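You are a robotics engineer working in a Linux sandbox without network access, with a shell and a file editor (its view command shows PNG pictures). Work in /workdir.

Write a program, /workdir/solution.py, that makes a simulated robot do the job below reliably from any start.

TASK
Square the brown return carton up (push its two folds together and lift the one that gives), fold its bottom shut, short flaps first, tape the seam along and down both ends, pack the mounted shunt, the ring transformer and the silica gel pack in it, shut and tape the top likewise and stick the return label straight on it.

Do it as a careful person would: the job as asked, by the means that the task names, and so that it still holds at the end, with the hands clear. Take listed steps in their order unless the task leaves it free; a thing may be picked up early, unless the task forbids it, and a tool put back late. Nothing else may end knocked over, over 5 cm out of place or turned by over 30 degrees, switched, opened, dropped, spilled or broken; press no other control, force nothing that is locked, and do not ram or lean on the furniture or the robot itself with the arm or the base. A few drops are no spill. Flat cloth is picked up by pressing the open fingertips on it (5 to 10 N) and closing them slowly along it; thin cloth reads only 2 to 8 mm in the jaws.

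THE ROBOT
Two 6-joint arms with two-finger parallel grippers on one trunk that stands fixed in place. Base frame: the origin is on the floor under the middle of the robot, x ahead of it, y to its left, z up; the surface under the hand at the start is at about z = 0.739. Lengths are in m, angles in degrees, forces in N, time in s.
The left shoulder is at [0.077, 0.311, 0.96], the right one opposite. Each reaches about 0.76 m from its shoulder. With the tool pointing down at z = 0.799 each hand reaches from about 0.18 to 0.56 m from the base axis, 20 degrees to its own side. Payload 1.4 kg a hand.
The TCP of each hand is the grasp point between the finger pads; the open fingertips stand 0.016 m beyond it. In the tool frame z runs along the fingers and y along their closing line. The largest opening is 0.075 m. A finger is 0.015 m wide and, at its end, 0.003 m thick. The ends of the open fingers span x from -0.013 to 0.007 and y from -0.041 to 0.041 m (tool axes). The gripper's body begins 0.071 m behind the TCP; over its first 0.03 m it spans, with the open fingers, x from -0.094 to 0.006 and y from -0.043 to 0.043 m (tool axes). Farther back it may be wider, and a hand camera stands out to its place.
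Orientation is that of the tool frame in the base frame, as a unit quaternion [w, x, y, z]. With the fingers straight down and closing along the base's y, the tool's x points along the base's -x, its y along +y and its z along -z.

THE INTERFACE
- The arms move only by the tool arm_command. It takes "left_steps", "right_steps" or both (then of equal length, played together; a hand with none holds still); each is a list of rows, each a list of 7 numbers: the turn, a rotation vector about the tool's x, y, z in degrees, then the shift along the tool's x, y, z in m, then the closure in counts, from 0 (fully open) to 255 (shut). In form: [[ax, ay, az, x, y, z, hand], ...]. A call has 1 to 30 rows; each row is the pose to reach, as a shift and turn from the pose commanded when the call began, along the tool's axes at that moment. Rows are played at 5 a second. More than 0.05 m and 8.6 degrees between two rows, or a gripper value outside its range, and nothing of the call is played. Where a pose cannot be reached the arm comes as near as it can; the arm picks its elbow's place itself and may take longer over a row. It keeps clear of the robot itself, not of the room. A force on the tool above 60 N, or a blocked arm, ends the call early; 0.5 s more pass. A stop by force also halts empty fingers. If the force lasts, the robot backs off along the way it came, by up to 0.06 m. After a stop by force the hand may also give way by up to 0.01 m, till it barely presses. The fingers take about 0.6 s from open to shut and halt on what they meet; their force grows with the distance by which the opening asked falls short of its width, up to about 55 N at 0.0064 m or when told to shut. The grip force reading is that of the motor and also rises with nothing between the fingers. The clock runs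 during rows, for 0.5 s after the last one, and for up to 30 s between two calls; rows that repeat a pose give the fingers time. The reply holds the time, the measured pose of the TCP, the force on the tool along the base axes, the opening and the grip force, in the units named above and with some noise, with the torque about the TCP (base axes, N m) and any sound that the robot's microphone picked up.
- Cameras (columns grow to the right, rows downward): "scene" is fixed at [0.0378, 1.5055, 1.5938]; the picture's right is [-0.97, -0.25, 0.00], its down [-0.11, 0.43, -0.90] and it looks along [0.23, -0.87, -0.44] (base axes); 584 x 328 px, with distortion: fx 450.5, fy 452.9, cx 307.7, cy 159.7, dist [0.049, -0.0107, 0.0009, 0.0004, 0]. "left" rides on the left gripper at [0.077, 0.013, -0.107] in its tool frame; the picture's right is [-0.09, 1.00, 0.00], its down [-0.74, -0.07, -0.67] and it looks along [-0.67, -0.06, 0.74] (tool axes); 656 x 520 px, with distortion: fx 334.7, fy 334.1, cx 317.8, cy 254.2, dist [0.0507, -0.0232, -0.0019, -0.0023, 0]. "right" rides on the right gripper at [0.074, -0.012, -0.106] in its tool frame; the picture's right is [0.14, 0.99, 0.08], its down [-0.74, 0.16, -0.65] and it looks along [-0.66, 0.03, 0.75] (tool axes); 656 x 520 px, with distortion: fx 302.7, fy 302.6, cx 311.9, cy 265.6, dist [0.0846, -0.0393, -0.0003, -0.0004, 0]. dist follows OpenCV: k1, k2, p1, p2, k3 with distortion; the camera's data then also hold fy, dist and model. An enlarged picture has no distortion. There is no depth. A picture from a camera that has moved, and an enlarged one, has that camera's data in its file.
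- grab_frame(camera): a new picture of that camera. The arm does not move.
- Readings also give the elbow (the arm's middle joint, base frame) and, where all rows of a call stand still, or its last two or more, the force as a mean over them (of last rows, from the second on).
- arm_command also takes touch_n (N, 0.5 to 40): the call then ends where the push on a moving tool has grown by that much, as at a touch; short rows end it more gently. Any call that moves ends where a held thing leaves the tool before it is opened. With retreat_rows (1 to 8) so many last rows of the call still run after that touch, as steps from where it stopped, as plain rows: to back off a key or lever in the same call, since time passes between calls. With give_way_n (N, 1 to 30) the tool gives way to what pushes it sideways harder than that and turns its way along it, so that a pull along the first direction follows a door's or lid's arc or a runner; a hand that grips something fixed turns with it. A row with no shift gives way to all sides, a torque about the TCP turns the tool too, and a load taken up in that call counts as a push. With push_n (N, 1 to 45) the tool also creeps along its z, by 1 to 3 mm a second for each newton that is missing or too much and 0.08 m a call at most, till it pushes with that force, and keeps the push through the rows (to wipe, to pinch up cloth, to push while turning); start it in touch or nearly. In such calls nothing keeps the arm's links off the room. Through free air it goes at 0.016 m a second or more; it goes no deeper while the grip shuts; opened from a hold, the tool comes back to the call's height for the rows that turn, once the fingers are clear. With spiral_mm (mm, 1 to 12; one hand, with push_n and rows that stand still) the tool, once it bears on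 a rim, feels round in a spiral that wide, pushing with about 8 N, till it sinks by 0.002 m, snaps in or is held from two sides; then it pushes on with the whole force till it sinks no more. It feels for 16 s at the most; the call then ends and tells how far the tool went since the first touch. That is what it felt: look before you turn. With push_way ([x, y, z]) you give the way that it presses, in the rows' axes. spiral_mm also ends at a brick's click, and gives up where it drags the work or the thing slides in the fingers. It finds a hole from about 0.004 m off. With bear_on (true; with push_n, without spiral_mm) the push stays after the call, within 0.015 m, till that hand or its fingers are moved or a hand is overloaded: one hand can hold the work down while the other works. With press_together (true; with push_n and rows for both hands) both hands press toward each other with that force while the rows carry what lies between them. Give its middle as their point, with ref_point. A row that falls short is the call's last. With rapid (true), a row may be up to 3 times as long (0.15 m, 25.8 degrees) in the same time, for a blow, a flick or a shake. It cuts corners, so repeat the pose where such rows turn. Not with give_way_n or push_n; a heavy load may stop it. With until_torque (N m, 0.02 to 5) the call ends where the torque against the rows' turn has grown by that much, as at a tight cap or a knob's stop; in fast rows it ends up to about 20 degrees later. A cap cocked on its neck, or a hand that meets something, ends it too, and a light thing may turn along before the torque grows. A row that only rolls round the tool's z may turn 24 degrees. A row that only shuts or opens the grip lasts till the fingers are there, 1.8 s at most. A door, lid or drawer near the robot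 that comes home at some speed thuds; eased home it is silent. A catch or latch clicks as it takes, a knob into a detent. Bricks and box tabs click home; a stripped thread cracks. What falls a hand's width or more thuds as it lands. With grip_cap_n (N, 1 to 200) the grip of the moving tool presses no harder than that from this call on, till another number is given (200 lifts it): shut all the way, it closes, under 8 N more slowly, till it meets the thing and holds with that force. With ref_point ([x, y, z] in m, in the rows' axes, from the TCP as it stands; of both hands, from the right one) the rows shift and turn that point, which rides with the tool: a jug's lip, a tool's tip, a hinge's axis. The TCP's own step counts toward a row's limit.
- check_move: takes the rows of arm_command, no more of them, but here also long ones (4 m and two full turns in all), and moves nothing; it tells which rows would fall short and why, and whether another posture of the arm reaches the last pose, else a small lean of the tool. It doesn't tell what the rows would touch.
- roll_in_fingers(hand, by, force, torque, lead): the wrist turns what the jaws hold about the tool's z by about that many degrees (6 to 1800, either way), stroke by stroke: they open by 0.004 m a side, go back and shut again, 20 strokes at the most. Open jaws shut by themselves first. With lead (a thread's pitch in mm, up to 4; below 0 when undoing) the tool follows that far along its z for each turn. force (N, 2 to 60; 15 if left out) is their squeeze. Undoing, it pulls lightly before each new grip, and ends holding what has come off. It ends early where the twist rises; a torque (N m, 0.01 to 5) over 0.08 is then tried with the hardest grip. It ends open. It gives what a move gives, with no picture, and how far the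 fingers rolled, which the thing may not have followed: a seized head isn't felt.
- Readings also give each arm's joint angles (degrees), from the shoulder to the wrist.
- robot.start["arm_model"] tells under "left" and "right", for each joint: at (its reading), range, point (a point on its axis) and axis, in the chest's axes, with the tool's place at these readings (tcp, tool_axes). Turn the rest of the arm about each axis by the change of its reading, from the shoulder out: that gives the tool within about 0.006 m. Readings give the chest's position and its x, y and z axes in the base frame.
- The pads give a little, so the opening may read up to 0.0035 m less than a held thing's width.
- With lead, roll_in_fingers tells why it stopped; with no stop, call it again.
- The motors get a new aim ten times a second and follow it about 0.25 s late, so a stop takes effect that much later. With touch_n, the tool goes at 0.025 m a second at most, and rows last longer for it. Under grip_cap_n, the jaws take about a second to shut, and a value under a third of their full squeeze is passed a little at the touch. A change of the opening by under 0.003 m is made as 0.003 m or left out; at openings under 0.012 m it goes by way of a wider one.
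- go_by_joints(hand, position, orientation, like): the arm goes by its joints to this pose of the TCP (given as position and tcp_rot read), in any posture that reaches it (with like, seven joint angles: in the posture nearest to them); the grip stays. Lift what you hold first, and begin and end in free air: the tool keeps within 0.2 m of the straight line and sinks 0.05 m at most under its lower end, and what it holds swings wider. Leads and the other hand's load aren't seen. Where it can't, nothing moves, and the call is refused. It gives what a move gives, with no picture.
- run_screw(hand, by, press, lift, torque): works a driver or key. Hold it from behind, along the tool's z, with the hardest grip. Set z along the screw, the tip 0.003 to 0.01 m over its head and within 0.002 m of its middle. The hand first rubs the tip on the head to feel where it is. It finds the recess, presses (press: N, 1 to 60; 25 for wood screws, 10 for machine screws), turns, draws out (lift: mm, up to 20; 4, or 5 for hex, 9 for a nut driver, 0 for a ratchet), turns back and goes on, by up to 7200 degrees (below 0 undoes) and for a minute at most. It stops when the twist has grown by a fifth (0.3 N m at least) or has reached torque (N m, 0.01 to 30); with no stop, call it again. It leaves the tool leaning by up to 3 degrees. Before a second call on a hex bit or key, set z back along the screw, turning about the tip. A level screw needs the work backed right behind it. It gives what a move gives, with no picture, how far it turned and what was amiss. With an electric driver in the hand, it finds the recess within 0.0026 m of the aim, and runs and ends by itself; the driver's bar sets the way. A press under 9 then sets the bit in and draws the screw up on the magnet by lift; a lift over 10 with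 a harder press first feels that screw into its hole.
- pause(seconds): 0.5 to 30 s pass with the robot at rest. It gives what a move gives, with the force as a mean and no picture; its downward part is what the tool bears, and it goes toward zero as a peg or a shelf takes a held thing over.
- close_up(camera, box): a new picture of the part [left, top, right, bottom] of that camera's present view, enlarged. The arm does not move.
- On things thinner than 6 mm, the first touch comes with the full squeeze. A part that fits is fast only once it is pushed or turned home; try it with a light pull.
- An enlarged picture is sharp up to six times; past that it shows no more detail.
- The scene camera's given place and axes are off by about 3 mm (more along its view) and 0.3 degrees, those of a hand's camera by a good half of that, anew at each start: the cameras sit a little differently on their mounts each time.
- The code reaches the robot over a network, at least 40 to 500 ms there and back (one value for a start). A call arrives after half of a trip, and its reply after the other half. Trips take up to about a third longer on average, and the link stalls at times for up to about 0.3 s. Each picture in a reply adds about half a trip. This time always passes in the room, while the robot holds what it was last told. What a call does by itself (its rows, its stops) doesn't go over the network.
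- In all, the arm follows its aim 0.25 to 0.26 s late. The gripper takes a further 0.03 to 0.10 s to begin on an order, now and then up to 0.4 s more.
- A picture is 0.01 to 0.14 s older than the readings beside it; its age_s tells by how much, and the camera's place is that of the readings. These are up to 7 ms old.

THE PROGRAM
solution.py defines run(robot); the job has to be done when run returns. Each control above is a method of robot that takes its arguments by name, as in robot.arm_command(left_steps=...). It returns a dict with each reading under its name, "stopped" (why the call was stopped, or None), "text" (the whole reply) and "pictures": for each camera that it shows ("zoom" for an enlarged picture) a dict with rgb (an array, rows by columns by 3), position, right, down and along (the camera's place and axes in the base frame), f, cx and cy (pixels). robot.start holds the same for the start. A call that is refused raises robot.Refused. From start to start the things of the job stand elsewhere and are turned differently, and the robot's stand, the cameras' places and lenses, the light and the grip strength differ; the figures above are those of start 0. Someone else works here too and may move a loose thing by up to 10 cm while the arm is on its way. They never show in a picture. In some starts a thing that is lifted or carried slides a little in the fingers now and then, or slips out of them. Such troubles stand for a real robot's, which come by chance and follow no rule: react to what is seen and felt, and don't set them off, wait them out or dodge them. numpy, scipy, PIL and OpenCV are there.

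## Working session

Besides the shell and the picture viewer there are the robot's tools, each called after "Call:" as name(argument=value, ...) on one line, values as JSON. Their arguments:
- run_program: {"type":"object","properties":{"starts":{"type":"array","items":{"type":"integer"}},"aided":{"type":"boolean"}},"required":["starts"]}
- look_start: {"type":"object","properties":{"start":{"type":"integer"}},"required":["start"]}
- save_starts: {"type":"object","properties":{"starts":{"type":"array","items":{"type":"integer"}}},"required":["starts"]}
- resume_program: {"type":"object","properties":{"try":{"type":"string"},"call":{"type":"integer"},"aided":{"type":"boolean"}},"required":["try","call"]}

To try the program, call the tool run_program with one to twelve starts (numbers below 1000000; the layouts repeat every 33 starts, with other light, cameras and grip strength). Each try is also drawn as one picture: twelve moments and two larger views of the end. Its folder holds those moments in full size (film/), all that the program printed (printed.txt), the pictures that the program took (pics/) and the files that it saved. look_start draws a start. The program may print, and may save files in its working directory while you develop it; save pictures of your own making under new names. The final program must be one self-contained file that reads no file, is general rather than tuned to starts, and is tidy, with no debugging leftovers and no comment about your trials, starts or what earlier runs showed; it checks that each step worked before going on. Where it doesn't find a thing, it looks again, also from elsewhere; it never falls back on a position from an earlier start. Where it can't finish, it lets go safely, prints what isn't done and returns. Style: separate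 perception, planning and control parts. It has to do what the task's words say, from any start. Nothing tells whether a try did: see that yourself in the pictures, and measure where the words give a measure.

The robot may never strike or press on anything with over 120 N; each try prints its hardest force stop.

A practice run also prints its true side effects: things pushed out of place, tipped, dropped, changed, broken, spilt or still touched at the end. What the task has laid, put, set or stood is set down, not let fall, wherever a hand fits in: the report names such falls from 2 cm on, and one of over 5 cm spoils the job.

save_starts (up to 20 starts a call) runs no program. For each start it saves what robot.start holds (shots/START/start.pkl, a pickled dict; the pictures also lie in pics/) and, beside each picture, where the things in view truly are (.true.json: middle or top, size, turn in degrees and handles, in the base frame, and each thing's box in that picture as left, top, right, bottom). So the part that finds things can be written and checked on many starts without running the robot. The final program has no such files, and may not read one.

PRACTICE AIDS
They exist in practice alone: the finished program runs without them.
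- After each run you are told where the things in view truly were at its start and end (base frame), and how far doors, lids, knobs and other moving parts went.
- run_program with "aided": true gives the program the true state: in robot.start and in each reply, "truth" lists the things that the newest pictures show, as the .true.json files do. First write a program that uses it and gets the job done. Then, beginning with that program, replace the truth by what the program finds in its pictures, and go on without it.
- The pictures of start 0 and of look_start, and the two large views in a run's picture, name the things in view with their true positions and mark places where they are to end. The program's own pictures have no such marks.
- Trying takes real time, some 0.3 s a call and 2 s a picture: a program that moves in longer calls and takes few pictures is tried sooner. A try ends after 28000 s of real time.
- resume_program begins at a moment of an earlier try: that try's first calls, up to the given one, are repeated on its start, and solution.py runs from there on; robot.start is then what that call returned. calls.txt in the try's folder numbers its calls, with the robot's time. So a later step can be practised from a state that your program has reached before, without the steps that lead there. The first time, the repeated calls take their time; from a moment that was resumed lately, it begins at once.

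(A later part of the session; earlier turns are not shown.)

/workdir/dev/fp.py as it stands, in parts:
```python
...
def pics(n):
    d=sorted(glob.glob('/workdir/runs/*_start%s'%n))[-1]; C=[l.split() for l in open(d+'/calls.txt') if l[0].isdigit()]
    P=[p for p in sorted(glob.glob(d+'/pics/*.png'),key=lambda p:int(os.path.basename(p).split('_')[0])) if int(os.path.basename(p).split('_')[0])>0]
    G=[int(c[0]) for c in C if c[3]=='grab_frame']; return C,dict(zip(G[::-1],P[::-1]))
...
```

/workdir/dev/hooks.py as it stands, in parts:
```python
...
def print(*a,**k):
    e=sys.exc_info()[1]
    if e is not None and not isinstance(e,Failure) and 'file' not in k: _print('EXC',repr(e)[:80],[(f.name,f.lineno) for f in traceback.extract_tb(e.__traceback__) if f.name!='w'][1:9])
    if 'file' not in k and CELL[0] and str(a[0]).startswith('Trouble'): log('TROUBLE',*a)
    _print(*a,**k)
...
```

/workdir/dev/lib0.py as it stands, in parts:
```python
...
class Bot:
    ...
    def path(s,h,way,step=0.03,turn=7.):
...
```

View /workdir/runs/101_start333/film.png

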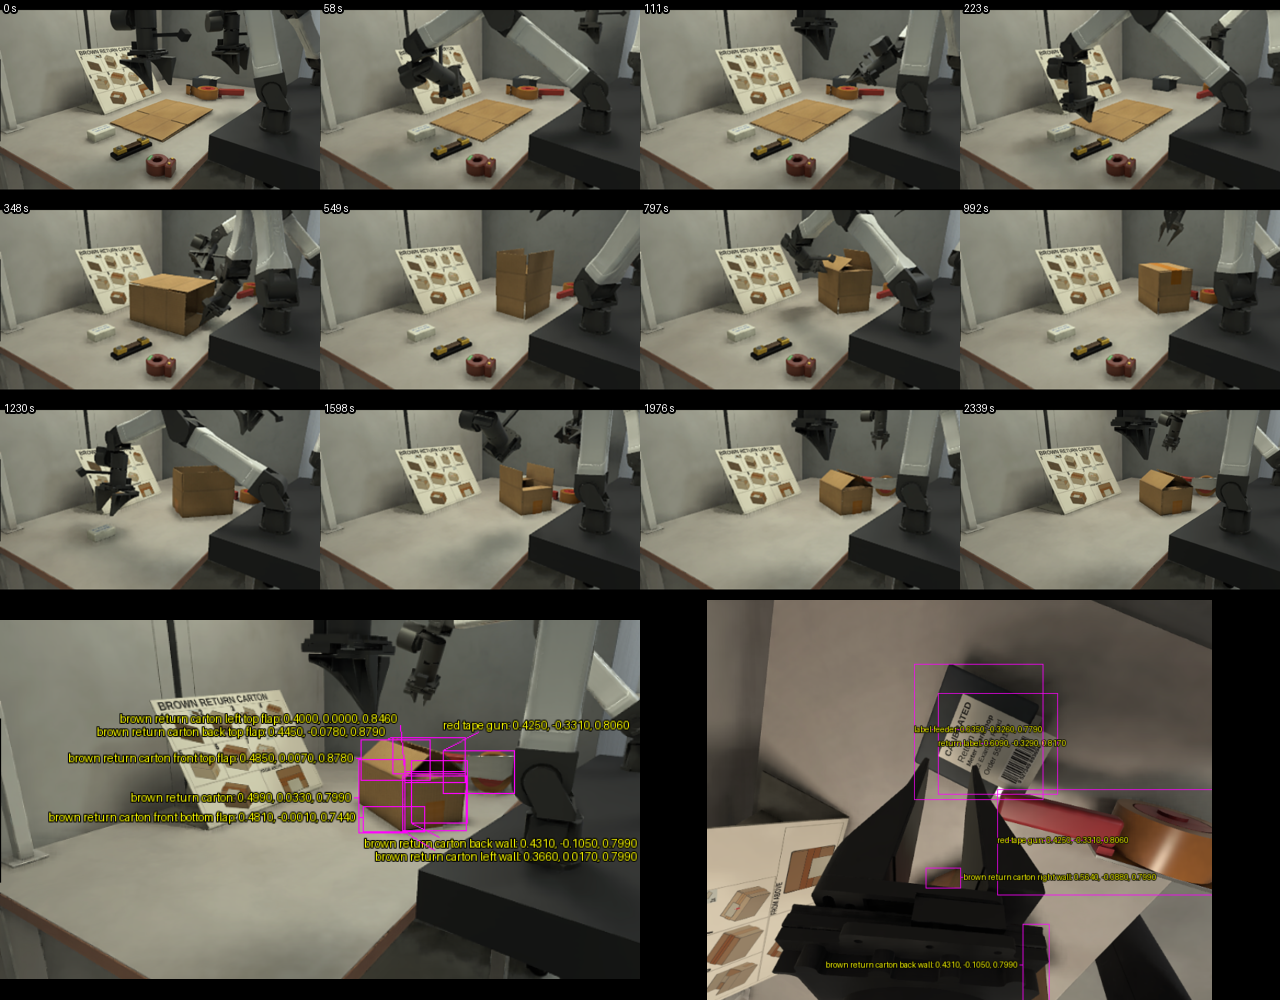

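View /workdir/runs/101_start339/film.png

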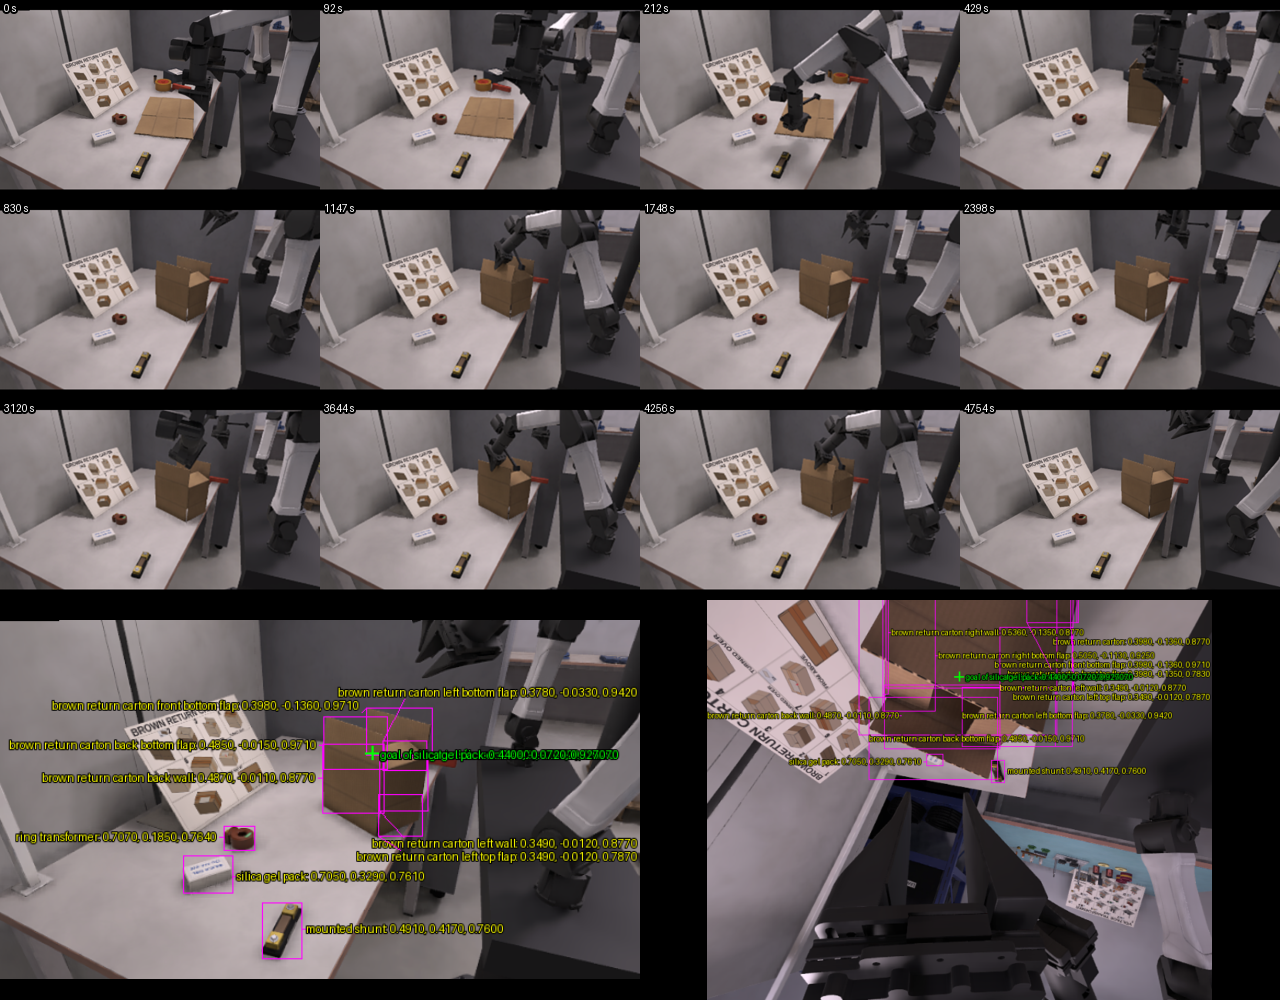

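```bash
cd /workdir && cat src/k_job.py
```

```text
# ======================================================================== the job


def pack(cell, name):
    if name in cell.packed:
        return
    bot, thing, hand = cell.bot, cell.things[name], BUILDS[name].hand
    set_up(cell, TOP, PACKING)
    grips = Grips(thing)
    scores, poses = plan_packing(cell, thing, grips)
    pose = poses[fetch(cell, thing, grips, np.where(scores > scores.max() - 1.2, 2 * scores, -np.inf))]
    way = plan_descent(cell, hand, pose, thing.width() + 0.01)
    cell.travel(hand, way[0])
    cell.check_carton(hand)
    check_hold(cell, thing)
    bot.go(hand, *way[1:-1], pace=0.01)
    set_down(cell, thing, pose, way[-2::-1], 0.01)
    thing.lost = True
    cell.see_carton()
    if not cell.find_inside(thing):
        print('The %s was set down in the carton, but is not seen clearly there.' % name)
    cell.note_packed(thing)


def lay_label(cell):
    bot, label, hand = cell.bot, cell.things[LABEL], BUILDS[LABEL].hand
    bot[hand].carry()
    cell.see(label)
    plan = LabelPlan(cell, label)
    before, at, above = plan.peeling()
    bot.grip(hand, closure(plan.OPENING))
    cell.travel(hand, before)
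    bot.settle(hand)
    bot.settle(hand, at)
    bot.go(hand, *(Step(plan.closing(w - 0.01), grip=closure(w)) for w in (0.038, 0.026, 0.014)), pace=0.002)
    if bot.grip(hand, SHUT) > 0.003:
        bot.grip(hand, closure(plan.OPENING))
        bot.go(hand, before, pace=0.006)
        raise Failure('the fingers took more than the label')
    bot.go(hand, above, pace=0.006)
    cell.rest(OTHER[hand])
    way = plan.laying()
    bot[hand].carry(plan.balls())
    cell.travel(hand, way[0])
    bot[hand].carry()
    bot.settle(hand)
    bot.go(hand, *way[1:], pace=0.006)
    parting = [Step(plan.parting(*stage), grip=closure(stage[3])) for stage in plan.PARTING]
    bot.go(hand, *parting[:-1], pace=0.006, hold=3)
    bot.go(hand, parting[-1], pace=0.006)
    cell.see_carton()


def find_label(cell):
    """Where the label lies on the carton, or None."""
    top = seam_of(cell.carton).p
    for hand in HANDS * 2:
        sighting = find_thing(STUCK_LABEL, [cell.watch(hand, top, 0.32)], top[2], top, 0.1)
        if sighting and sighting.visible > 0.85:
            return sighting.pose
    return None


def press_label(cell, place, force=4.0):
    for arm in cell.bot.arms.values():
        arm.carry(point=TIP)
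    hand, dabs = plan_dabs(cell, place, force)
    cell.rest(OTHER[hand])
    approach(cell, hand, dabs[0], 0)
    for dab in dabs[1:-1]:
        above = dab + 0.012 * Z
        cell.bot.go(hand, above, dab, Step(dab, force=-force * Z), Step(dab, force=0 * Z), above, pace=0.008)
    cell.bot.go(hand, dabs[-1])
    cell.see_carton()


def stick_label(cell):
    place = find_label(cell)
    if place is None:
        lay_label(cell)
        place = find_label(cell)
    if place is None:
        raise Failure('the label is not on the carton')
    press_label(cell, place)


def clear_gun_place(cell):
    """Slide the carton off the place where the gun was found. Tells whether that is free."""
    def gap():
        gun = cell.things[GUN]
        return cell.carton.panels.distance(gun.home(gun.balls()[:, :3])).min()

    for _ in range(3):
        if gap() < 0.07:
            drag_carton(cell, cell.carton.middle + (0.11 - gap()) * Y, 0.0)
    return gap() > 0.04


def put_gun_back(cell):
    gun = cell.things[GUN]
    if norm(gun.pose.p - gun.home.p) > 0.02 or gun.pose.angle_to(gun.home) > 15:
        if clear_gun_place(cell):
            grips = Grips(gun)
            wanted, places = plan_return(cell, gun, grips)
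            put(cell, gun, places[fetch(cell, gun, grips, wanted)])
        else:
            print('The tape gun is left beside the carton, which stands in its place.')
    cell.rest(*HANDS)


STEPS = (('find the things', Workcell.survey),
         ('square the carton up', square_up),
         ('fold the short bottom flaps', fold_short_flaps, BOTTOM),
         ('fold the long bottom flaps', fold_long_flaps, BOTTOM),
         ('tape the bottom', tape_seam),
         ('turn the carton over', set_up, TOP, PACKING),
         *(('pack the ' + name, pack, name) for name in GOODS),
         ('fold the short top flaps', fold_short_flaps, TOP),
         ('fold the long top flaps', fold_long_flaps, TOP),
         ('tape the top', tape_seam),
         ('stick the label on', stick_label),
         ('put the tape gun back', put_gun_back))


def attempt(cell, name, step, *arguments):
    """Do one step. After a failure let go, look anew and try again. Tells whether it was done."""
    for arm in cell.bot.arms.values():
        arm.shortfalls = []
    for k in range(10):
        try:
            if k:
                let_go(cell)
                look_anew(cell)
            step(cell, *arguments)
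            return True
        except Exception as failure:
            print('Trouble while trying to %s: %s.' % (name, failure))
    return False


def run(robot):
    cell = Workcell(robot)
    for k, step in enumerate(STEPS):
        if not attempt(cell, *step):
            attempt(cell, 'let go', let_go)
            print('Not done: %s.' % ', '.join(name for name, *_ in STEPS[k:]))
            return
    print('The carton is packed, taped and labelled.')
```

```bash
cd /workdir && grep -n "^def \|^class \|    def " src/j_carton.py src/i_handling.py src/h_workcell.py src/d_finding.py src/f_plans.py | cut -c5-150; sed -n 225,330p src/b_models.py
```

```text
j_carton.py:6:def approach(cell, hand, pose, opening):
j_carton.py:13:def drag_carton(cell, place, turn):
j_carton.py:24:def lay_flat_ready(cell):
j_carton.py:40:def pin_down(bot, stop, inward, force=11.0):
j_carton.py:42:    def height_at(pose):
j_carton.py:64:def open_walls(cell):
j_carton.py:92:def needs_squaring(cell):
j_carton.py:98:def square_up(cell):
j_carton.py:107:def pinch(cell, hand, way, opening):
j_carton.py:117:def lead_by_flaps(cell, ways, after, weight):
j_carton.py:136:def tip_over(cell, force=5.0):
j_carton.py:152:def set_up(cell, end, yaw):
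j_carton.py:173:def bend(cell, hand, push, force):
j_carton.py:181:    def go(*rows):
j_carton.py:199:def fold_short_flaps(cell, end):
j_carton.py:224:def fold_long_flaps(cell, end):
j_carton.py:248:def slide_back(cell):
j_carton.py:261:def hold_shut(cell, force=15.0):
j_carton.py:275:class Taping:
j_carton.py:278:    def __init__(self, cell, gun):
j_carton.py:282:    def roller(self):
j_carton.py:285:    def check_grip(self, most=0.025):
j_carton.py:298:    def roll(self, x, z, tilt, way=np.zeros(3), tries=3):
j_carton.py:313:    def press(self, x, z, tilt, way):
j_carton.py:321:    def round_edge(self, *places):
j_carton.py:330:    def up_the_wall(self):
j_carton.py:347:    def along_the_seam(self):
j_carton.py:354:    def down_the_wall(self):
j_carton.py:359:    def cut(self):
j_carton.py:369:def lift_off(cell, hand, shift):
j_carton.py:373:def steady(cell, pose, force=13.0):
j_carton.py:381:def is_taped(cell):
j_carton.py:399:def tape_seam(cell):
i_handling.py:4:def load(arm, thing):
i_handling.py:12:def holds(cell, thing):
i_handling.py:25:def check_hold(cell, thing):
i_handling.py:30:def pick(cell, thing, grips, k):
i_handling.py:55:def set_down(cell, thing, pose, way_out, gap):
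i_handling.py:67:def put(cell, thing, place):
i_handling.py:73:def put_aside(cell, thing):
i_handling.py:78:def pull(cell, thing, hook, force=4.0):
i_handling.py:103:def make_room(cell, thing, zone):
i_handling.py:119:def make_ready(cell, thing, grips, wanted, zone=Boxes()):
i_handling.py:138:def fetch(cell, thing, grips, wanted):
i_handling.py:147:def clear_zone(cell, zone):
i_handling.py:155:def let_go(cell):
i_handling.py:179:def find_lost(cell, thing):
i_handling.py:192:def look_anew(cell):
h_workcell.py:8:class Workcell:
h_workcell.py:11:    def __init__(self, robot):
h_workcell.py:17:    def lay_out(self, desk, half_width, leaflet):
h_workcell.py:25:    def table_box(self):
h_workcell.py:28:    def off_table(self):
h_workcell.py:32:    def contents(self):
h_workcell.py:35:    def room(self, *ignore):
h_workcell.py:40:    def space(self, hand, alone=False):
h_workcell.py:44:    def above(self, hand, pose):
h_workcell.py:51:    def travel(self, hand, pose):
h_workcell.py:57:    def take_posture(self, hand, goal):
h_workcell.py:66:    def rest(self, *hands):
h_workcell.py:72:    def outlooks(self, hand, target, distances, lowest, tilts):
h_workcell.py:90:    def watch(self, hand, target, distance, way=Z):
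h_workcell.py:99:    def find_flat(self):
h_workcell.py:114:    def calibrate(self, count=7):
h_workcell.py:137:    def survey(self):
h_workcell.py:154:    def see_table(self, views):
h_workcell.py:163:    def past_carton(self, view):
h_workcell.py:167:    def taken(self, name):
h_workcell.py:171:    def search(self, name, views, hint=None):
h_workcell.py:188:    def see(self, thing):
h_workcell.py:196:    def neighbours(self, thing):
h_workcell.py:200:    def see_around(self, thing):
h_workcell.py:207:    def glance(self, thing):
h_workcell.py:215:    def find_inside(self, thing):
h_workcell.py:226:    def within_walls(self, thing):
h_workcell.py:229:    def note_packed(self, thing):
h_workcell.py:232:    def carton_view(self, hand):
h_workcell.py:236:    def see_carton(self):
h_workcell.py:254:    def expect(self, carton):
h_workcell.py:259:    def check_carton(self, hand):
d_finding.py:4:def block(x, y, z):
d_finding.py:8:def disc(x, y, radius, z):
d_finding.py:13:class Looks:
d_finding.py:19:    def __init__(self, level, top, spread, *parts, stands_out=False, least=0.6):
d_finding.py:58:def closing(image, size):
d_finding.py:62:def surface_kinds(view, pixels, step):
d_finding.py:81:class Chart:
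d_finding.py:84:    def __init__(self, views, centre, radius, step, wanted):
d_finding.py:97:    def mean(self, kind, unseen=0.4):
d_finding.py:101:    def _paint(self, looks, pose, scale, eye, corner, size):
d_finding.py:111:    def guesses(self, looks, allowed, count):
d_finding.py:129:    def refine(self, looks, place, yaw, scale=1.0):
d_finding.py:140:        def unpack(x):
d_finding.py:143:        def tally(x):
d_finding.py:148:        def cost(x):
d_finding.py:165:class Sighting:
d_finding.py:168:    def __init__(self, pose, scale, match, visible):
d_finding.py:172:def find_thing(name, views, table, near, within, taken=Boxes()):
d_finding.py:180:    def allowed(points, slack):
d_finding.py:189:def find_lying(name, *where):
d_finding.py:198:def confirm_thing(thing, view):
d_finding.py:208:def gun_grip(view, tool, grip):
d_finding.py:215:    def moved(x):
d_finding.py:218:    def cost(x):
d_finding.py:232:def find_table(views, inside):
d_finding.py:244:    def edge(outward, least, span):
d_finding.py:251:    def edges(yaw):
d_finding.py:267:def find_leaflet(views, desk):
d_finding.py:271:    def agreement(pose):
d_finding.py:287:def find_flat_carton(view, table, near):
d_finding.py:305:def search_carton(views, carton, within, turns):
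d_finding.py:321:def fit_carton(views, carton, shift=0.015, shear=5.0, bend=5.0):
d_finding.py:325:    def state(x):
d_finding.py:330:    def model(x):
d_finding.py:339:def rim_evidence(views, panels):
d_finding.py:349:def search_flaps(views, carton):
d_finding.py:358:def locate_carton(views, guesses):
d_finding.py:378:def taped_share(views, carton, points, across):
f_plans.py:9:def tips(points, R, sink=0.003):
f_plans.py:14:def best_of(plans, what):
f_plans.py:22:def best_pair(options, enough=0.03):
f_plans.py:28:class Grips:
f_plans.py:33:    def __init__(self, thing):
f_plans.py:50:def reach_options(cell, thing, poses, opening, cost=0.0):
f_plans.py:56:def grip_scores(cell, thing, grips):
f_plans.py:62:def upright_scores(grips):
f_plans.py:66:def work_zone(cell):
f_plans.py:72:def access(thing):
f_plans.py:79:def gaps_round(thing, places, boxes):
f_plans.py:84:def free_places(cell, thing, zone):
f_plans.py:99:def plan_parking(cell, thing, grips, now, wanted, zone):
f_plans.py:107:    def best_grips(scores):
f_plans.py:125:def plan_putting(cell, thing):
f_plans.py:134:def plan_return(cell, thing, grips):
f_plans.py:148:def plan_retreat(cell, hand):
f_plans.py:156:def plan_pull(cell, thing, force, hook):
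f_plans.py:185:def squaring_margin(cell, carton):
f_plans.py:198:def plan_flat_place(cell):
f_plans.py:214:def flat_zone(carton, target):
f_plans.py:223:def in_zone(thing, zone):
f_plans.py:228:def plan_drag(cell, place, turn, force):
f_plans.py:260:def plan_squaring(carton):
f_plans.py:270:def fold_arc(carton, lifter, angles):
f_plans.py:280:def plan_stand_up(cell, end, place, yaws):
f_plans.py:306:def flap_pinches(carton, side, alongs):
f_plans.py:318:def plan_turn(cell, place, yaw):
f_plans.py:342:def plan_creasing(cell, side):
f_plans.py:356:class Push:
f_plans.py:362:    def __init__(self, carton, side, last, opening, spread=np.zeros(3), run_up=0.03):
f_plans.py:375:    def normal(self, angle):
f_plans.py:378:    def step(self, angle, force=0.0, force_angle=0.0, gap=0.006):
f_plans.py:386:    def stages(self):
f_plans.py:390:    def counterforces(self):
f_plans.py:393:    def options(self, cell, hand):
f_plans.py:400:    def choose(self, index):
f_plans.py:403:    def read(self, arm, drift):
f_plans.py:411:def plan_short_flap(cell, side):
f_plans.py:429:def plan_long_flap(cell, side):
f_plans.py:450:def seam_of(carton):
f_plans.py:455:def plan_hold(cell, opening, force):
f_plans.py:465:def gun_at(x, z, tilt):
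f_plans.py:473:def taping_scores(grips):
f_plans.py:480:def plan_steady(cell, seam, grip, force):
f_plans.py:497:def plan_tip_over(cell, force):
f_plans.py:523:def carton_walls(cell):
f_plans.py:527:def carton_floor(cell):
f_plans.py:534:def raised(cell, hand, pose, height):
f_plans.py:540:def plan_packing(cell, thing, grips):
f_plans.py:568:def plan_descent(cell, hand, pose, opening):
f_plans.py:582:class LabelPlan:
f_plans.py:589:    def __init__(self, cell, label):
f_plans.py:610:    def tool(self, dip, y, z, skew=0.0):
f_plans.py:614:    def balls(self):
f_plans.py:619:    def peeling(self):
f_plans.py:623:    def closing(self, opening):
f_plans.py:627:    def laying(self):
f_plans.py:632:    def parting(self, dip, y, z, opening):
f_plans.py:637:def plan_dabs(cell, place, force):
    def outward(self, side):
        return -self.panels.R[side, :, 2]

    def side(self, way, among=range(4)):
        return max(among, key=lambda k: self.outward(k) @ way)

    def lid(self, yaw):
        """The middle of the upper end, with x along the seam as near as possible to a heading."""
        x = self.pose.R[:, 0] * np.sign(cosd(heading(self.pose.R[:, 0]) - yaw))
        return Pose(self.middle + HALF_HEIGHT[0] * Z, frame(Z, x=x))


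SHUNT, RING, SILICA, GUN, LABEL = 'mounted shunt', 'ring transformer', 'silica gel pack', 'tape gun', 'return label'
GOODS = (SHUNT, RING, SILICA)
ROLLER, HUB = np.array([.1415, -.0505, 0]), np.array([.034, .008, .026])


def ring_of_balls(x, y, z, radius, ball):
    return [[x + radius * cosd(a), y + radius * sind(a), z, ball] for a in range(0, 360, 60)]


class Build:
    """A kind of loose thing: its boxes and balls, its weight, and where, how wide and how hard it is gripped."""

    def __init__(self, hand, boxes, balls=(), weight=0.0, spot=np.zeros(3), width=0.0, squeeze=200,
                 turns=(0,), shifts=(0,)):
        self.boxes, self.balls = sum((Boxes.between(*b) for b in boxes), Boxes()), np.reshape(balls, (-1, 4))
        self.weight, self.spot, self.width, self.squeeze = weight, np.array(spot), width, squeeze
        self.hand, self.turns, self.shifts = hand, turns, shifts


BUILDS = {
    SHUNT: Build('left', [([-.0625, -.018, 0], [.0625, .018, .031])],
                 [[x, 0, .016, .019] for x in np.linspace(-.048, .048, 5)], 2.0, [0, 0, .003], .036, 40),
    RING: Build('left', [([-.028, -.028, 0], [.028, .028, .037]), ([-.019, .024, 0], [.019, .044, .037])],
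                ring_of_balls(0, 0, .018, .01, .02) + [[0, .028, .018, .02]], 1.5, [0, 0, .011], .056, 30,
                turns=(50, 70, 90, 110, 130)),
    SILICA: Build('left', [([-.0425, -.026, 0], [.0425, .026, .028])],
                  [[x, y, .014, .016] for x in (-.028, 0, .028) for y in (-.012, .012)], 0.5, [0, 0, .006], .052, 3,
                  shifts=(0, -.02, .02)),
    GUN: Build('right', [([-.154, -.029, -.022], [-.02, -.006, .022]), ([-.02, -.046, -.029], [.088, .062, .029]),
                         ([.088, -.063, -.029], [.154, -.02, .027])],
               [[x, -.0175, 0, .024] for x in (-.135, -.1, -.065, -.03)] + ring_of_balls(.034, .008, 0, .028, .031)
               + [[.105, -.04, 0, .027], [.135, -.045, 0, .027]], 4.2, [-.05, -.0175, -.0115], .022),
    LABEL: Build('right', [([-.06, -.04, -.075], [.06, .085, 0]), ([-.038, -.057, -.004], [.038, -.04, 0])],
                 [[x, y, -.03, .027] for x in (-.037, 0, .037) for y in (-.025, .02, .062)])}


class Thing:
    """A loose thing as it was last seen or put, and the face it showed. `grip` is the tool's pose on it while held."""

    def __init__(self, name, pose, scale=1.0, face=None):
        self.name, self.face, self.build, self.hand = name, face or name, BUILDS[name], BUILDS[name].hand
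        self.pose, self.home, self.scale, self.grip, self.lost = pose, pose, scale, None, False

    def boxes(self):
        boxes = self.build.boxes
        return Boxes(boxes.C * self.scale, boxes.R, boxes.H * self.scale).at(self.pose)

    def balls(self):
        return self.build.balls * self.scale

    def width(self):
        return self.build.width * self.scale
```

```bash
cd /workdir && sed -n 105,135p src/j_carton.py; sed -n 150,274p src/j_carton.py; sed -n 395,440p src/j_carton.py; sed -n 304,448p src/f_plans.py
```

```text
def pinch(cell, hand, way, opening):
    """Take a flap between the fingers. If they find none, they go back the way they came."""
    approach(cell, hand, way[0], opening)
    cell.bot.go(hand, way[1], pace=0.009)
    if not 0.3 * CARD < cell.bot.grip(hand, SHUT) < 2 * CARD:
        cell.bot.grip(hand, closure(max(opening, cell.bot[hand].opening + 0.015)))
        cell.bot.go(hand, way[0])
        raise Failure('the fingers missed the flap')


def lead_by_flaps(cell, ways, after, weight):
    """Pinch flaps, follow a way with each while bearing a weight, and let go. The carton is then to be as `after`."""
    bot, middle = cell.bot, cell.carton.middle
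    cell.rest(*(hand for hand in HANDS if hand not in ways))
    for hand, way in ways.items():
        pinch(cell, hand, way, 0.042)
        bot[hand].carry(weight=weight / len(ways), middle=way[1].local(middle) * (len(ways) == 1 and weight > 0))
    cell.doubts = [after]
    bot.move({hand: way[2:-2] for hand, way in ways.items()}, pace=0.012, hold=6)
    bot.move({hand: [way[-2]] for hand, way in ways.items()}, pace=0.006)
    for hand in ways:
        bot[hand].carry()
    bot.move({hand: [way[-2]] for hand, way in ways.items()})
    for hand, way in ways.items():
        bot.grip(hand, closure(0.032))
        bot.go(hand, way[-1])
    cell.expect(after)




def set_up(cell, end, yaw):
    """Stand the carton on the work spot, with this end up and its seam at this heading."""
    place, weight = cell.spot + SHIFTS[yaw], CARTON_WEIGHT + sum(BUILDS[name].weight for name in cell.packed)
    for _ in range(5):
        carton = cell.carton
        off = norm((carton.middle - place)[:2] * [1, 0.6 if yaw == ACROSS else 1])
        for arm in cell.bot.arms.values():
            arm.carry()
        if needs_squaring(cell):
            open_walls(cell)
        elif carton.upper_end is None:
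            lead_by_flaps(cell, *plan_stand_up(cell, end, place, yaw + np.array([0, -10, 15, 30, 45, 60])), weight)
        elif carton.upper_end != end:
            tip_over(cell)
        elif off > 0.027 or abs(wrap(heading(carton.pose.R[:, 0]) - yaw, 180)) > 6:
            lead_by_flaps(cell, *plan_turn(cell, place, yaw), weight)
        else:
            return
    raise Failure('the carton does not stand where it should')


def bend(cell, hand, push, force):
    """Fold a flap with as much force as it needs, crease it and let it come back. The other hand holds against."""
    bot, arm, holder = cell.bot, cell.bot[hand], cell.bot[OTHER[hand]]
    arm.carry(point=TIP)
    start = push.stages()[1][0]
    approach(cell, hand, start.pose, FULL_OPENING * (1 - start.grip / SHUT))
    held_at, held_goal, aim = holder.pose(TIP), holder.goal, push.first + 15

    def go(*rows):
        steps = [push.step(*row) for row in rows]
        against = [Step(held_goal, force=-step.force * [1, 1, 0]) for step in steps]
        bot.move({hand: steps, holder.hand: against}, pace=0.008)

    go((push.first,), (push.first + 3, 2.0, push.first), (aim, 0.8 * force, push.first + 5))
    for _ in range(20):
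        angle, radius = push.read(arm, (holder.pose(TIP) - held_at) * [1, 1, 0])
        if angle > push.last - 7 or radius < 0.025 or force >= (16 if angle < 120 else 9):
            break
        force = float(np.clip(force + 0.13 * (aim - angle), 2, 16))
        aim = min(angle + 17, push.last)
        go(((angle + aim) / 2, force, angle), (aim, force, (angle + aim) / 2))
    bot.pause(4.0)
    go(*[(a, share * force, a) for a, share in zip(np.linspace(1, 0.55, 6) * aim, (.7, .5, .35, .2, 0, 0))])
    bot.go(hand, arm.goal + 0.03 * Z)


def fold_short_flaps(cell, end):
    """One hand holds the near long flap while the other folds; first the flap whose push squares the walls.

    Walls that can still give are locked beforehand, by a crease in that flap."""
    for _ in range(6):
        set_up(cell, end, ACROSS)
        carton = cell.carton
        first = (carton.side(-X, (0, 2)) + (1 if carton.opening < 90 else 3)) % 4
        sides = [side for side in (first, 4 - first) if carton.upper_flaps()[side] < 70]
        if not sides:
            return
        if carton.can_shear() and carton.upper_flaps()[1::2].max() < 18:
            lead_by_flaps(cell, *plan_creasing(cell, first), -2.0)
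            continue
        hand, push, way = plan_short_flap(cell, sides[0])
        pinch(cell, OTHER[hand], way, 0.04)
        cell.bot[OTHER[hand]].carry(point=way[1].local(push.hinge + 0.04 * Z))
        bend(cell, hand, push, 5.0)
        cell.bot[OTHER[hand]].carry()
        cell.bot.grip(OTHER[hand], closure(0.035))
        cell.bot.go(OTHER[hand], way[0])
        cell.expect(Carton(carton.pose, 88, carton.folded(sides[:1], 88).flaps))
    raise Failure('the short flaps do not stay folded')


def fold_long_flaps(cell, end):
    """One hand backs the opposite wall while the other folds; first the far flap.

    A push on an upright flap would tip the empty carton, so there the flap is creased beforehand."""
    for _ in range(7):
        if cell.carton.upper_end != end or cell.carton.standing_sides():
            set_up(cell, end, ASLANT)
        carton = cell.carton
        far = carton.side(X + Y, (0, 2))
        sides = [side for side in (far, 2 - far) if carton.upper_flaps()[side] < 42]
        if not sides:
            return
        if not cell.packed and carton.upper_flaps()[sides[0]] < 10:
            lead_by_flaps(cell, *plan_creasing(cell, sides[0]), -5.0)
            continue
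        hand, push, way = plan_long_flap(cell, sides[0])
        approach(cell, OTHER[hand], way[0], LONG_FLAP_OPENINGS[OTHER[hand]])
        cell.bot.settle(OTHER[hand], way[1])
        bend(cell, hand, push, 6.0)
        cell.bot.go(OTHER[hand], Step(way[1], force=0 * Z), way[0])
        cell.expect(carton.folded(sides[:1], 52))
    raise Failure('the long flaps do not stay folded')


def slide_back(cell):
    """Bring the carton, which has no flap left standing, back to where it can be taped."""
    for _ in range(5):
        carton = cell.carton
        way = (cell.spot + SHIFTS[ASLANT] - carton.middle) * [1, 1, 0]
        turn = wrap(ASLANT - heading(carton.pose.R[:, 0]), 180)
        if norm(way) < 0.05 and abs(turn) < 14:
            return
        share = 1 / max(1, abs(turn) / 35, norm(way) / 0.15)
        drag_carton(cell, carton.middle + share * way, share * turn)
    raise Failure('the carton does not slide into place')


def hold_shut(cell, force=15.0):
    bot = cell.bot
    opening = np.clip(WIDTH + 0.03 - 2 * FLAP * sind(cell.carton.upper_flaps()[::2].min()), 0.06, FULL_OPENING)
    bot['left'].carry(point=TIP)
    way = plan_hold(cell, opening, force)
    approach(cell, 'left', way[0], opening)
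    bot.settle('left')
    for pose, share in ((way[1], 0.3), (way[2], 0.7), (way[2], 1)):
        bot.go('left', Step(pose, force=-share * force * Z), pace=0.006)
    if bot['left'].pose.p[2] > way[2].p[2] + 0.015:
        raise Failure('the flaps do not go down')
    cell.carton, cell.doubts = cell.carton.folded(range(4), 90), [cell.carton]


            return False
    return cell.carton.upper_flaps().min() > 75


def tape_seam(cell):
    if cell.carton.upper_flaps().min() > 75 and is_taped(cell):
        return
    bot, gun = cell.bot, cell.things[GUN]
    slide_back(cell)
    grips = Grips(gun)
    fetch(cell, gun, grips, taping_scores(grips))
    cell.rest('right')
    hold_shut(cell)
    taping = Taping(cell, gun)
    taping.up_the_wall()
    steadying = plan_steady(cell, taping.seam, gun.grip, 13.0)
    lift_off(cell, 'left', taping.seam.R @ [0.04, 0, 0.04])
    bot.grip('left', SHUT)
    cell.rest('left')
    taping.along_the_seam()
    steady(cell, steadying)
    taping.down_the_wall()
    taping.cut()
    lift_off(cell, 'left', 0.04 * Z)
    cell.rest('left')
    put_aside(cell, gun)
    if not is_taped(cell):
        raise Failure('the tape does not cover the seam')




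def flap_pinches(carton, side, alongs):
    """Tool poses that pinch a standing flap from above, their lean and place along it, and the other panels."""
    flap = 4 + 4 * carton.upper_end + side
    up = carton.panels.R[flap, :, 1] * (2 * carton.upper_end - 1)
    right = np.cross(Z, carton.outward(side))
    spin, lean, along = grid((0, 180), range(-60, 61, 10), alongs)
    across = np.cross(up, right)
    poses = Pose(carton.panels.C[flap] + 0.018 * up + np.outer(along, right),
                 rot(across, lean) @ frame(-up, y=across) @ rot(Z, spin))
    return poses, lean, along, carton.panels[np.arange(12) != flap]


def plan_turn(cell, place, yaw):
    """Pinches on standing long flaps that lift the carton to a place and heading.

    The packed carton takes both hands. They spread its flaps a little, and go only half the way of a wide turn."""
    carton, options = cell.carton, {}
    turn = wrap(yaw - heading(carton.pose.R[:, 0]), 180)
    shares = np.linspace(0, 0.5 if cell.packed and abs(turn) > 48 else 1, 5)
    motions = [carton.slide(carton.middle + s * (place - carton.middle), s * turn) for s in shares]
    for hand, side in itertools.product(HANDS, carton.standing_sides()):
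        spread = carton.folded([side], 0.5 * carton.upper_flaps()[side] - 6) if cell.packed else carton
        pinch, lean, along, others = flap_pinches(spread, side, (-.06, -.03, 0, .03, .06))
        ways = Pose.row([pinch + 0.045 * Z, pinch] + [m * pinch + 0.02 * Z for m in motions]
                        + [motions[-1] * pinch + z * Z for z in (0, 0.045)])
        work = [others] * 2 + [others.at(m) for m in motions + motions[-1:] * 2]
        cost = np.abs(lean) / 200 + (10 if cell.packed else 3) * np.abs(along)
        options[hand, side] = Options(cell.bot[hand], ways, cell.room('carton'), work, cost, 0.04, bare=0)
    if cell.packed and len(options) == 4:
        pair = max(({'left': options['left', side], 'right': options['right', 2 - side]} for side in (0, 2)),
                   key=lambda pair: pair['right'].beside(pair['left'], 0.03)[0])
        return {hand: pair[hand].ways[rank] for hand, rank in best_pair(pair).items()}, carton.moved(motions[-1])
    best, hand = best_of([(some, hand) for (hand, _), some in options.items()], 'turn the carton')
    return {hand: best.ways[0]}, carton.moved(motions[-1])


def plan_creasing(cell, side):
    """A pinch that bends a flap till it stays leaning inward. On a short flap it also squares the walls."""
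    carton = cell.carton
    square, angles = (carton.sheared(92), (15, 35, 55, 29)) if side % 2 else (carton, (15, 30, 45, 20))
    states = [carton, carton.folded([side], 12)] + [square.folded([side], angle) for angle in angles]
    poses, leans, alongs, others = zip(*(flap_pinches(state, side, (-.035, -.02, 0, .02, .035)) for state in states))
    away = cosd(angles[-1]) * Z - sind(angles[-1]) * square.outward(side)
    ways = Pose.row([poses[0] + 0.045 * Z, *poses, poses[-1] + 0.06 * away])
    cost = np.abs(leans[0]) / 100 + 3 * np.abs(alongs[0])
    best, hand = best_of([(Options(cell.bot[hand], ways, cell.room('carton'), [others[0], *others, others[-1]], cost,
                                   0.035 if side % 2 else CARD, bare=0), hand) for hand in HANDS], 'crease the flap')
    return {hand: best.ways[0]}, states[-1].sheared(85) if side % 2 else states[-1]


class Push:
    """Fingertips that fold one of the upper flaps inward, as far as `last` degrees.

    While the flap is still steep, one of them stands farther off by `spread`, which keeps the walls square.
    A short flap that takes much force is also pushed aside, which frees its corner from the wall."""

    def __init__(self, carton, side, last, opening, spread=np.zeros(3), run_up=0.03):
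        self.hinge, self.out = carton.panels.C[side] + HALF_HEIGHT[side % 2] * Z, carton.outward(side)
        self.first, self.last, self.opening, self.spread = carton.upper_flaps()[side], last, opening, spread
        self.inset = 0 if side % 2 else 0.012
        may_catch = side % 2 and carton.can_shear() and not spread.any()
        self.aside = 0.45 * carton.outward(side - 1) if may_catch else np.zeros(3)
        if opening:
            spin, *self.leans, tilt = grid((0, 180), range(-10, 61, 5), range(-25, 50, 5), [0])
        else:
            spin, *self.leans, tilt = grid(range(0, 360, 30), range(0, 51, 10), range(0, 41, 10), range(-45, 46, 15))
        self.axes = rot(self.out, tilt) @ frame(-Z, x=self.out) @ rot(Z, spin)
        self.carton, self.side, self.run_up = carton, side, run_up

    def normal(self, angle):
        return sind(angle) * Z + cosd(angle) * self.out

    def step(self, angle, force=0.0, force_angle=0.0, gap=0.006):
        point = self.hinge + (0.06 - self.inset * angle / 90) * self.normal(angle + 90) + gap * self.normal(angle)
        lean = self.leans[0] + (self.leans[1] - self.leans[0]) * angle / self.last
        spread = self.spread * ramp(angle, 60, 20)
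        pose = tips(point + spread / 3, rot(np.cross(Z, self.out), lean) @ self.axes)
        return Step(pose, closure(self.opening + norm(spread)),
                    max(force - 4, 0) * self.aside - force * self.normal(force_angle))

    def stages(self):
        angles = np.linspace(self.first, self.last, 6)
        return [self.first, *angles], [self.step(self.first, gap=self.run_up)] + [self.step(a, 6.5, a) for a in angles]

    def counterforces(self):
        return [-step.force * [1, 1, 0] for step in self.stages()[1]]

    def options(self, cell, hand):
        angles, steps = self.stages()
        cell.bot[hand].carry(point=TIP)
        work, cost = [self.carton.folded([self.side], a).panels for a in angles], np.abs(np.subtract(*self.leans)) / 200
        return Options(cell.bot[hand], Pose.row([s.pose for s in steps]), cell.room('carton'), work, cost,
                       self.opening + norm(self.spread), np.array([s.force for s in steps]))

    def choose(self, index):
        self.axes, self.leans = self.axes[index], [lean[index] for lean in self.leans]

    def read(self, arm, drift):
        """The flap's angle, and how far from its hinge the fingertips are."""
        line = arm.pose(TIP - 0.003 * Z) - self.hinge - drift
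        inward, up = -line @ self.out, line[2]
        radius = max(np.hypot(inward, up), 0.01)
        return wrap(np.degrees(np.arctan2(inward, up) + np.arcsin(0.006 / radius)) - 90) + 90, radius


def plan_short_flap(cell, side):
    """The hand that folds a short flap, its push, and the other hand's pinch on the near long flap."""
    carton = cell.carton
    hand, near = 'left' if carton.outward(side)[1] > 0 else 'right', carton.side(-X, (0, 2))
    spread = 0.03 * carton.outward(near) * (carton.upper_flaps()[4 - side] < 70)
    push = Push(carton.squared(near), side, 160, 0.045, spread, 0.03 + 0.11 * abs(cosd(carton.opening)))
    pinch, lean, along, others = flap_pinches(carton.folded([near], -1), near, SIDE[hand] * np.array([.05, .07, .085]))
    options = {hand: push.options(cell, hand), OTHER[hand]: Options(
        cell.bot[OTHER[hand]], Pose.row([pinch + 0.045 * Z] + [pinch] * 6), cell.room('carton'), others,
        np.abs(SIDE[hand] * lean - 45) / 60 - 10 * np.abs(along), 0.04, push.counterforces(), bare=0)}
    ranks = best_pair(options)
    push.choose(options[hand].index[ranks[hand]])
    return hand, push, options[OTHER[hand]].ways[ranks[OTHER[hand]]]


LONG_FLAP_OPENINGS = {'left': 0, 'right': FULL_OPENING}


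def plan_long_flap(cell, side):
    """The hand that folds a long flap, its push, and the other hand's way to back the opposite wall."""
    carton, out = cell.carton, -cell.carton.outward(side)
    hand = 'left' if out @ carton.lid(ASLANT).R[:, 1] < 0 else 'right'
    push = Push(carton, side, 93, LONG_FLAP_OPENINGS[hand])
    opening, arm = LONG_FLAP_OPENINGS[OTHER[hand]], cell.bot[OTHER[hand]]
    if opening:
        spin, lean, tilt = grid((0, 180), range(10, 71, 5), [0])
    else:
        spin, lean, tilt = grid(range(0, 360, 30), range(10, 61, 10), range(-45, 46, 15))
    pose = tips(carton.panels.C[2 - side] + (HALF_HEIGHT[0] - 0.012) * Z + 0.005 * out,
                rot(np.cross(Z, out), lean) @ rot(out, tilt) @ frame(-Z, x=out) @ rot(Z, spin))
    arm.carry(point=TIP)
    options = {hand: push.options(cell, hand), arm.hand: Options(
        arm, Pose.row([pose + 0.03 * out] + [pose] * 6), cell.room('carton'), carton.panels,
        np.abs(lean - 35) / 100, opening, push.counterforces(), bare=0.025)}
    ranks = best_pair(options)
    push.choose(options[hand].index[ranks[hand]])
    return hand, push, options[arm.hand].ways[ranks[arm.hand]]
```

```bash
cd /workdir && python3 dev/fp.py 339 | head -5; python3 - <<'EOF'
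import sys; sys.path.insert(0,'dev')
from fp import *
C,P=pics('339')
print([(k,C[k-1][1]) for k in sorted(P) if 150<k<520])
EOF
```

```text
339 let_go 390 988.9 [372, 374, 378, 387, 389, 392, 394, 398, 407, 409, 413]
339 let_go 547 1397.7 [529, 531, 535, 544, 546, 549, 551, 555, 564, 566, 570]
339 let_go 719 1830.3 [701, 703, 707, 716, 718, 721, 723, 727, 736, 738, 742]
339 let_go 876 2233.7 [858, 860, 864, 873, 875, 878, 880, 884, 893, 895, 899]
339 let_go 1046 2669.3 [1028, 1030, 1034, 1043, 1045, 1048, 1050, 1054, 1063, 1065, 1069]
[(154, '395.2'), (156, '398.9'), (160, '414.5'), (169, '438.4'), (171, '443.2'), (174, '450.7'), (179, '460.3'), (194, '490.1'), (196, '493.4'), (199, '503.9'), (204, '512.9'), (222, '547.0'), (224, '550.2'), (228, '561.7'), (237, '582.5'), (239, '588.0'), (243, '602.9'), (252, '624.4'), (254, '631.2'), (258, '645.7'), (267, '667.1'), (269, '672.7'), (273, '686.5'), (282, '704.9'), (284, '710.5'), (288, '724.3'), (297, '746.2'), (299, '752.1'), (303, '766.3'), (312, '787.1'), (314, '793.4'), (318, '807.6'), (327, '825.4'), (329, '830.6'), (333, '843.4'), (342, '864.2'), (344, '870.5'), (348, '883.6'), (357, '904.9'), (359, '908.8'), (363, '920.2'), (372, '937.5'), (374, '943.4'), (378, '956.8'), (387, '978.0'), (389, '985.2'), (392, '991.2'), (394, '993.5'), (398, '1008.4'), (407, '1031.7'), (409, '1038.5'), (413, '1055.2'), (422, '1072.0'), (424, '1079.1'), (428, '1092.4'), (437, '1113.8'), (439, '1119.7'), (443, '1134.0'), (452, '1155.7'), (454, '1162.8'), (458, '1178.2'), (467, '1196.2'), (469, '1202.0'), (473, '1215.1'), (482, '1236.2'), (485, '1244.5'), (490, '1260.0'), (499, '1280.2'), (501, '1285.8'), (505, '1297.9'), (514, '1315.1'), (516, '1319.8')]
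```

```bash
cd /workdir && ls runs/091_start326 | head -20; grep -n -B6 -A3 "fold the long bottom" runs/091_start326/log.txt | cut -c1-260 | head -40; sed -n 160,222p src/b_models.py
```

```text
1.ckpt
10.ckpt
11.ckpt
12.ckpt
13.ckpt
14.ckpt
2.ckpt
3.ckpt
4.ckpt
5.ckpt
6.ckpt
7.ckpt
8.ckpt
9.ckpt
calls.txt
ckpts.txt
film
film.png
log.pkl
log.txt
101-240 t565  push left 110 r 55 F 3.8 [ 0. -1.  0.]
102-241 t567  push left 133 r 61 F 3.7 [ 0. -2.  0.]
103-242 t568  push left 152 r 60 F 3.0 [-0. -2.  0.]
104-243 t570  push left 160 r 58 F 2.6 [-0. -1.  0.]
105-252 t589 FIT [250, 252] 0.76/581 ERR [2 2 0] r [ 0.   0.  -0.1] op 0.2 fl [ 3 -1 -2 -1  0  0  0  0]
106-252 t589 CARTON [0.434 0.006 0.872] yaw -90 up 0 op 90 fl [ 0 90  0 94  0  0  0  0]
107:253 t593 ===== 3 fold the long bottom flaps
108-253 t593 PLAN turn the carton [38. 45. 47.] ['left']
109-253 t593 >lead_by_flaps
110-257 t604 FIT [257] 0.98/193 ERR [-1 -1  0] r [ 0.   0.  -1.4] op 1.7 fl [-2  0  1 -1  0  0  0  0]
    parts, hinge = [None] * 12, np.array([-LENGTH / 2, 0, CARD / 2])
    for k, (angle, length) in enumerate(((0, LENGTH), (opening, WIDTH), (180, LENGTH), (180 + opening, WIDTH))):
        R, half = rot(Y, -float(angle)), HALF_HEIGHT[k % 2]
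        centre = hinge + R @ [length / 2, 0, -CARD / 2]
        hinge = hinge + length * R[:, 0]
        parts[k] = centre, R, [length / 2, half, CARD / 2]
        for end, s in enumerate((-1, 1)):
            F = R @ rot(X, s * float(flaps[4 * end + k]))
            parts[4 + 4 * end + k] = (centre + s * half * Y + s * FLAP / 2 * F[:, 1], F,
                                      [length / 2 - FLAP_INSET[k % 2], FLAP / 2, CARD / 2])
    return Boxes(*zip(*parts))


BOTTOM, TOP = 0, 1


class Carton:
    """The pose of the carton's front wall, how far its walls are opened, and the angles of its flaps."""

    def __init__(self, pose, opening=2.0, flaps=np.zeros(8)):
        self.pose, self.opening, self.flaps = pose, opening, np.array(flaps, float)
        self.panels = carton_panels(opening, flaps).at(pose)
        self.middle = self.panels.C[:4].mean(0)
        self.upper_end = None if abs(pose.R[2, 1]) < 0.7 else int(pose.R[2, 1] > 0)

    def moved(self, motion):
        return Carton(motion * self.pose, self.opening, self.flaps)

    def slide(self, place, turn):
        """The level motion that turns the carton and brings its middle over a place."""
        return Pose().turned(rot(Z, turn), self.middle) + (place - self.middle) * [1, 1, 0]

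    def resting(self, table):
        return self.moved(Pose((table - self.panels.corners()[..., 2].min()) * Z))

    def toppled(self, table):
        """The same fallen on each of four sides."""
        level = min(self.pose.R.T, key=lambda axis: abs(axis[2]))
        return [self.moved(Pose().turned(rot(rot(Z, yaw) @ level, 90), self.middle)).resting(table)
                for yaw in range(0, 360, 90)]

    def can_shear(self):
        return self.opening > 20 and self.flaps[0] < 75

    def sheared(self, opening):
        other = Carton(self.pose, opening, self.flaps)
        return other.moved(other.slide(self.middle, 0.0))

    def squared(self, side):
        """The same with its walls square and this one in its place."""
        square = Carton(self.pose, 90, self.flaps)
        return square.moved(Pose(self.panels.C[side] - square.panels.C[side]))

    def folded(self, sides, angle):
        """The same with these flaps of the upper end at another angle."""
        flaps = self.flaps.copy()
        flaps[4 * self.upper_end + np.array(sides)] = angle
        return Carton(self.pose, self.opening, flaps)

    def upper_flaps(self):
        return self.flaps[4 * self.upper_end:][:4]

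    def standing_sides(self):
```

```bash
cd /workdir && python3 dev/fp.py 339 3 0.65 194 196 222 224 237 239 && sed -n 196,240p runs/101_start339/calls.txt | tr '\n' ';'
```

```text
196 493.4 s grab_frame;197 497.4 s arm_command;198 503.7 s arm_command;199 503.9 s grab_frame;200 506.3 s arm_command;201 508.1 s arm_command;202 509.6 s arm_command;203 512.7 s arm_command;204 512.9 s grab_frame;205 515.7 s arm_command;206 517.4 s arm_command;207 518.9 s arm_command;208 520.4 s arm_command;209 521.9 s arm_command;210 523.5 s arm_command;211 525.0 s arm_command;212 526.7 s arm_command;213 528.2 s arm_command;214 529.8 s arm_command;215 531.3 s arm_command;216 536.0 s pause;217 539.5 s arm_command;218 540.8 s arm_command;219 542.4 s arm_command;220 544.1 s arm_command;221 546.8 s arm_command;222 547.0 s grab_frame;223 550.0 s arm_command;224 550.2 s grab_frame;225 557.3 s arm_command;226 558.6 s arm_command;227 561.5 s arm_command;228 561.7 s grab_frame;229 563.9 s arm_command;230 565.5 s arm_command;231 571.0 s arm_command;232 572.8 s arm_command;233 573.9 s arm_command;234 575.4 s arm_command;235 576.9 s arm_command;236 582.2 s arm_command;237 582.5 s grab_frame;238 587.8 s arm_command;239 588.0 s grab_frame;240 595.4 s arm_command;
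```

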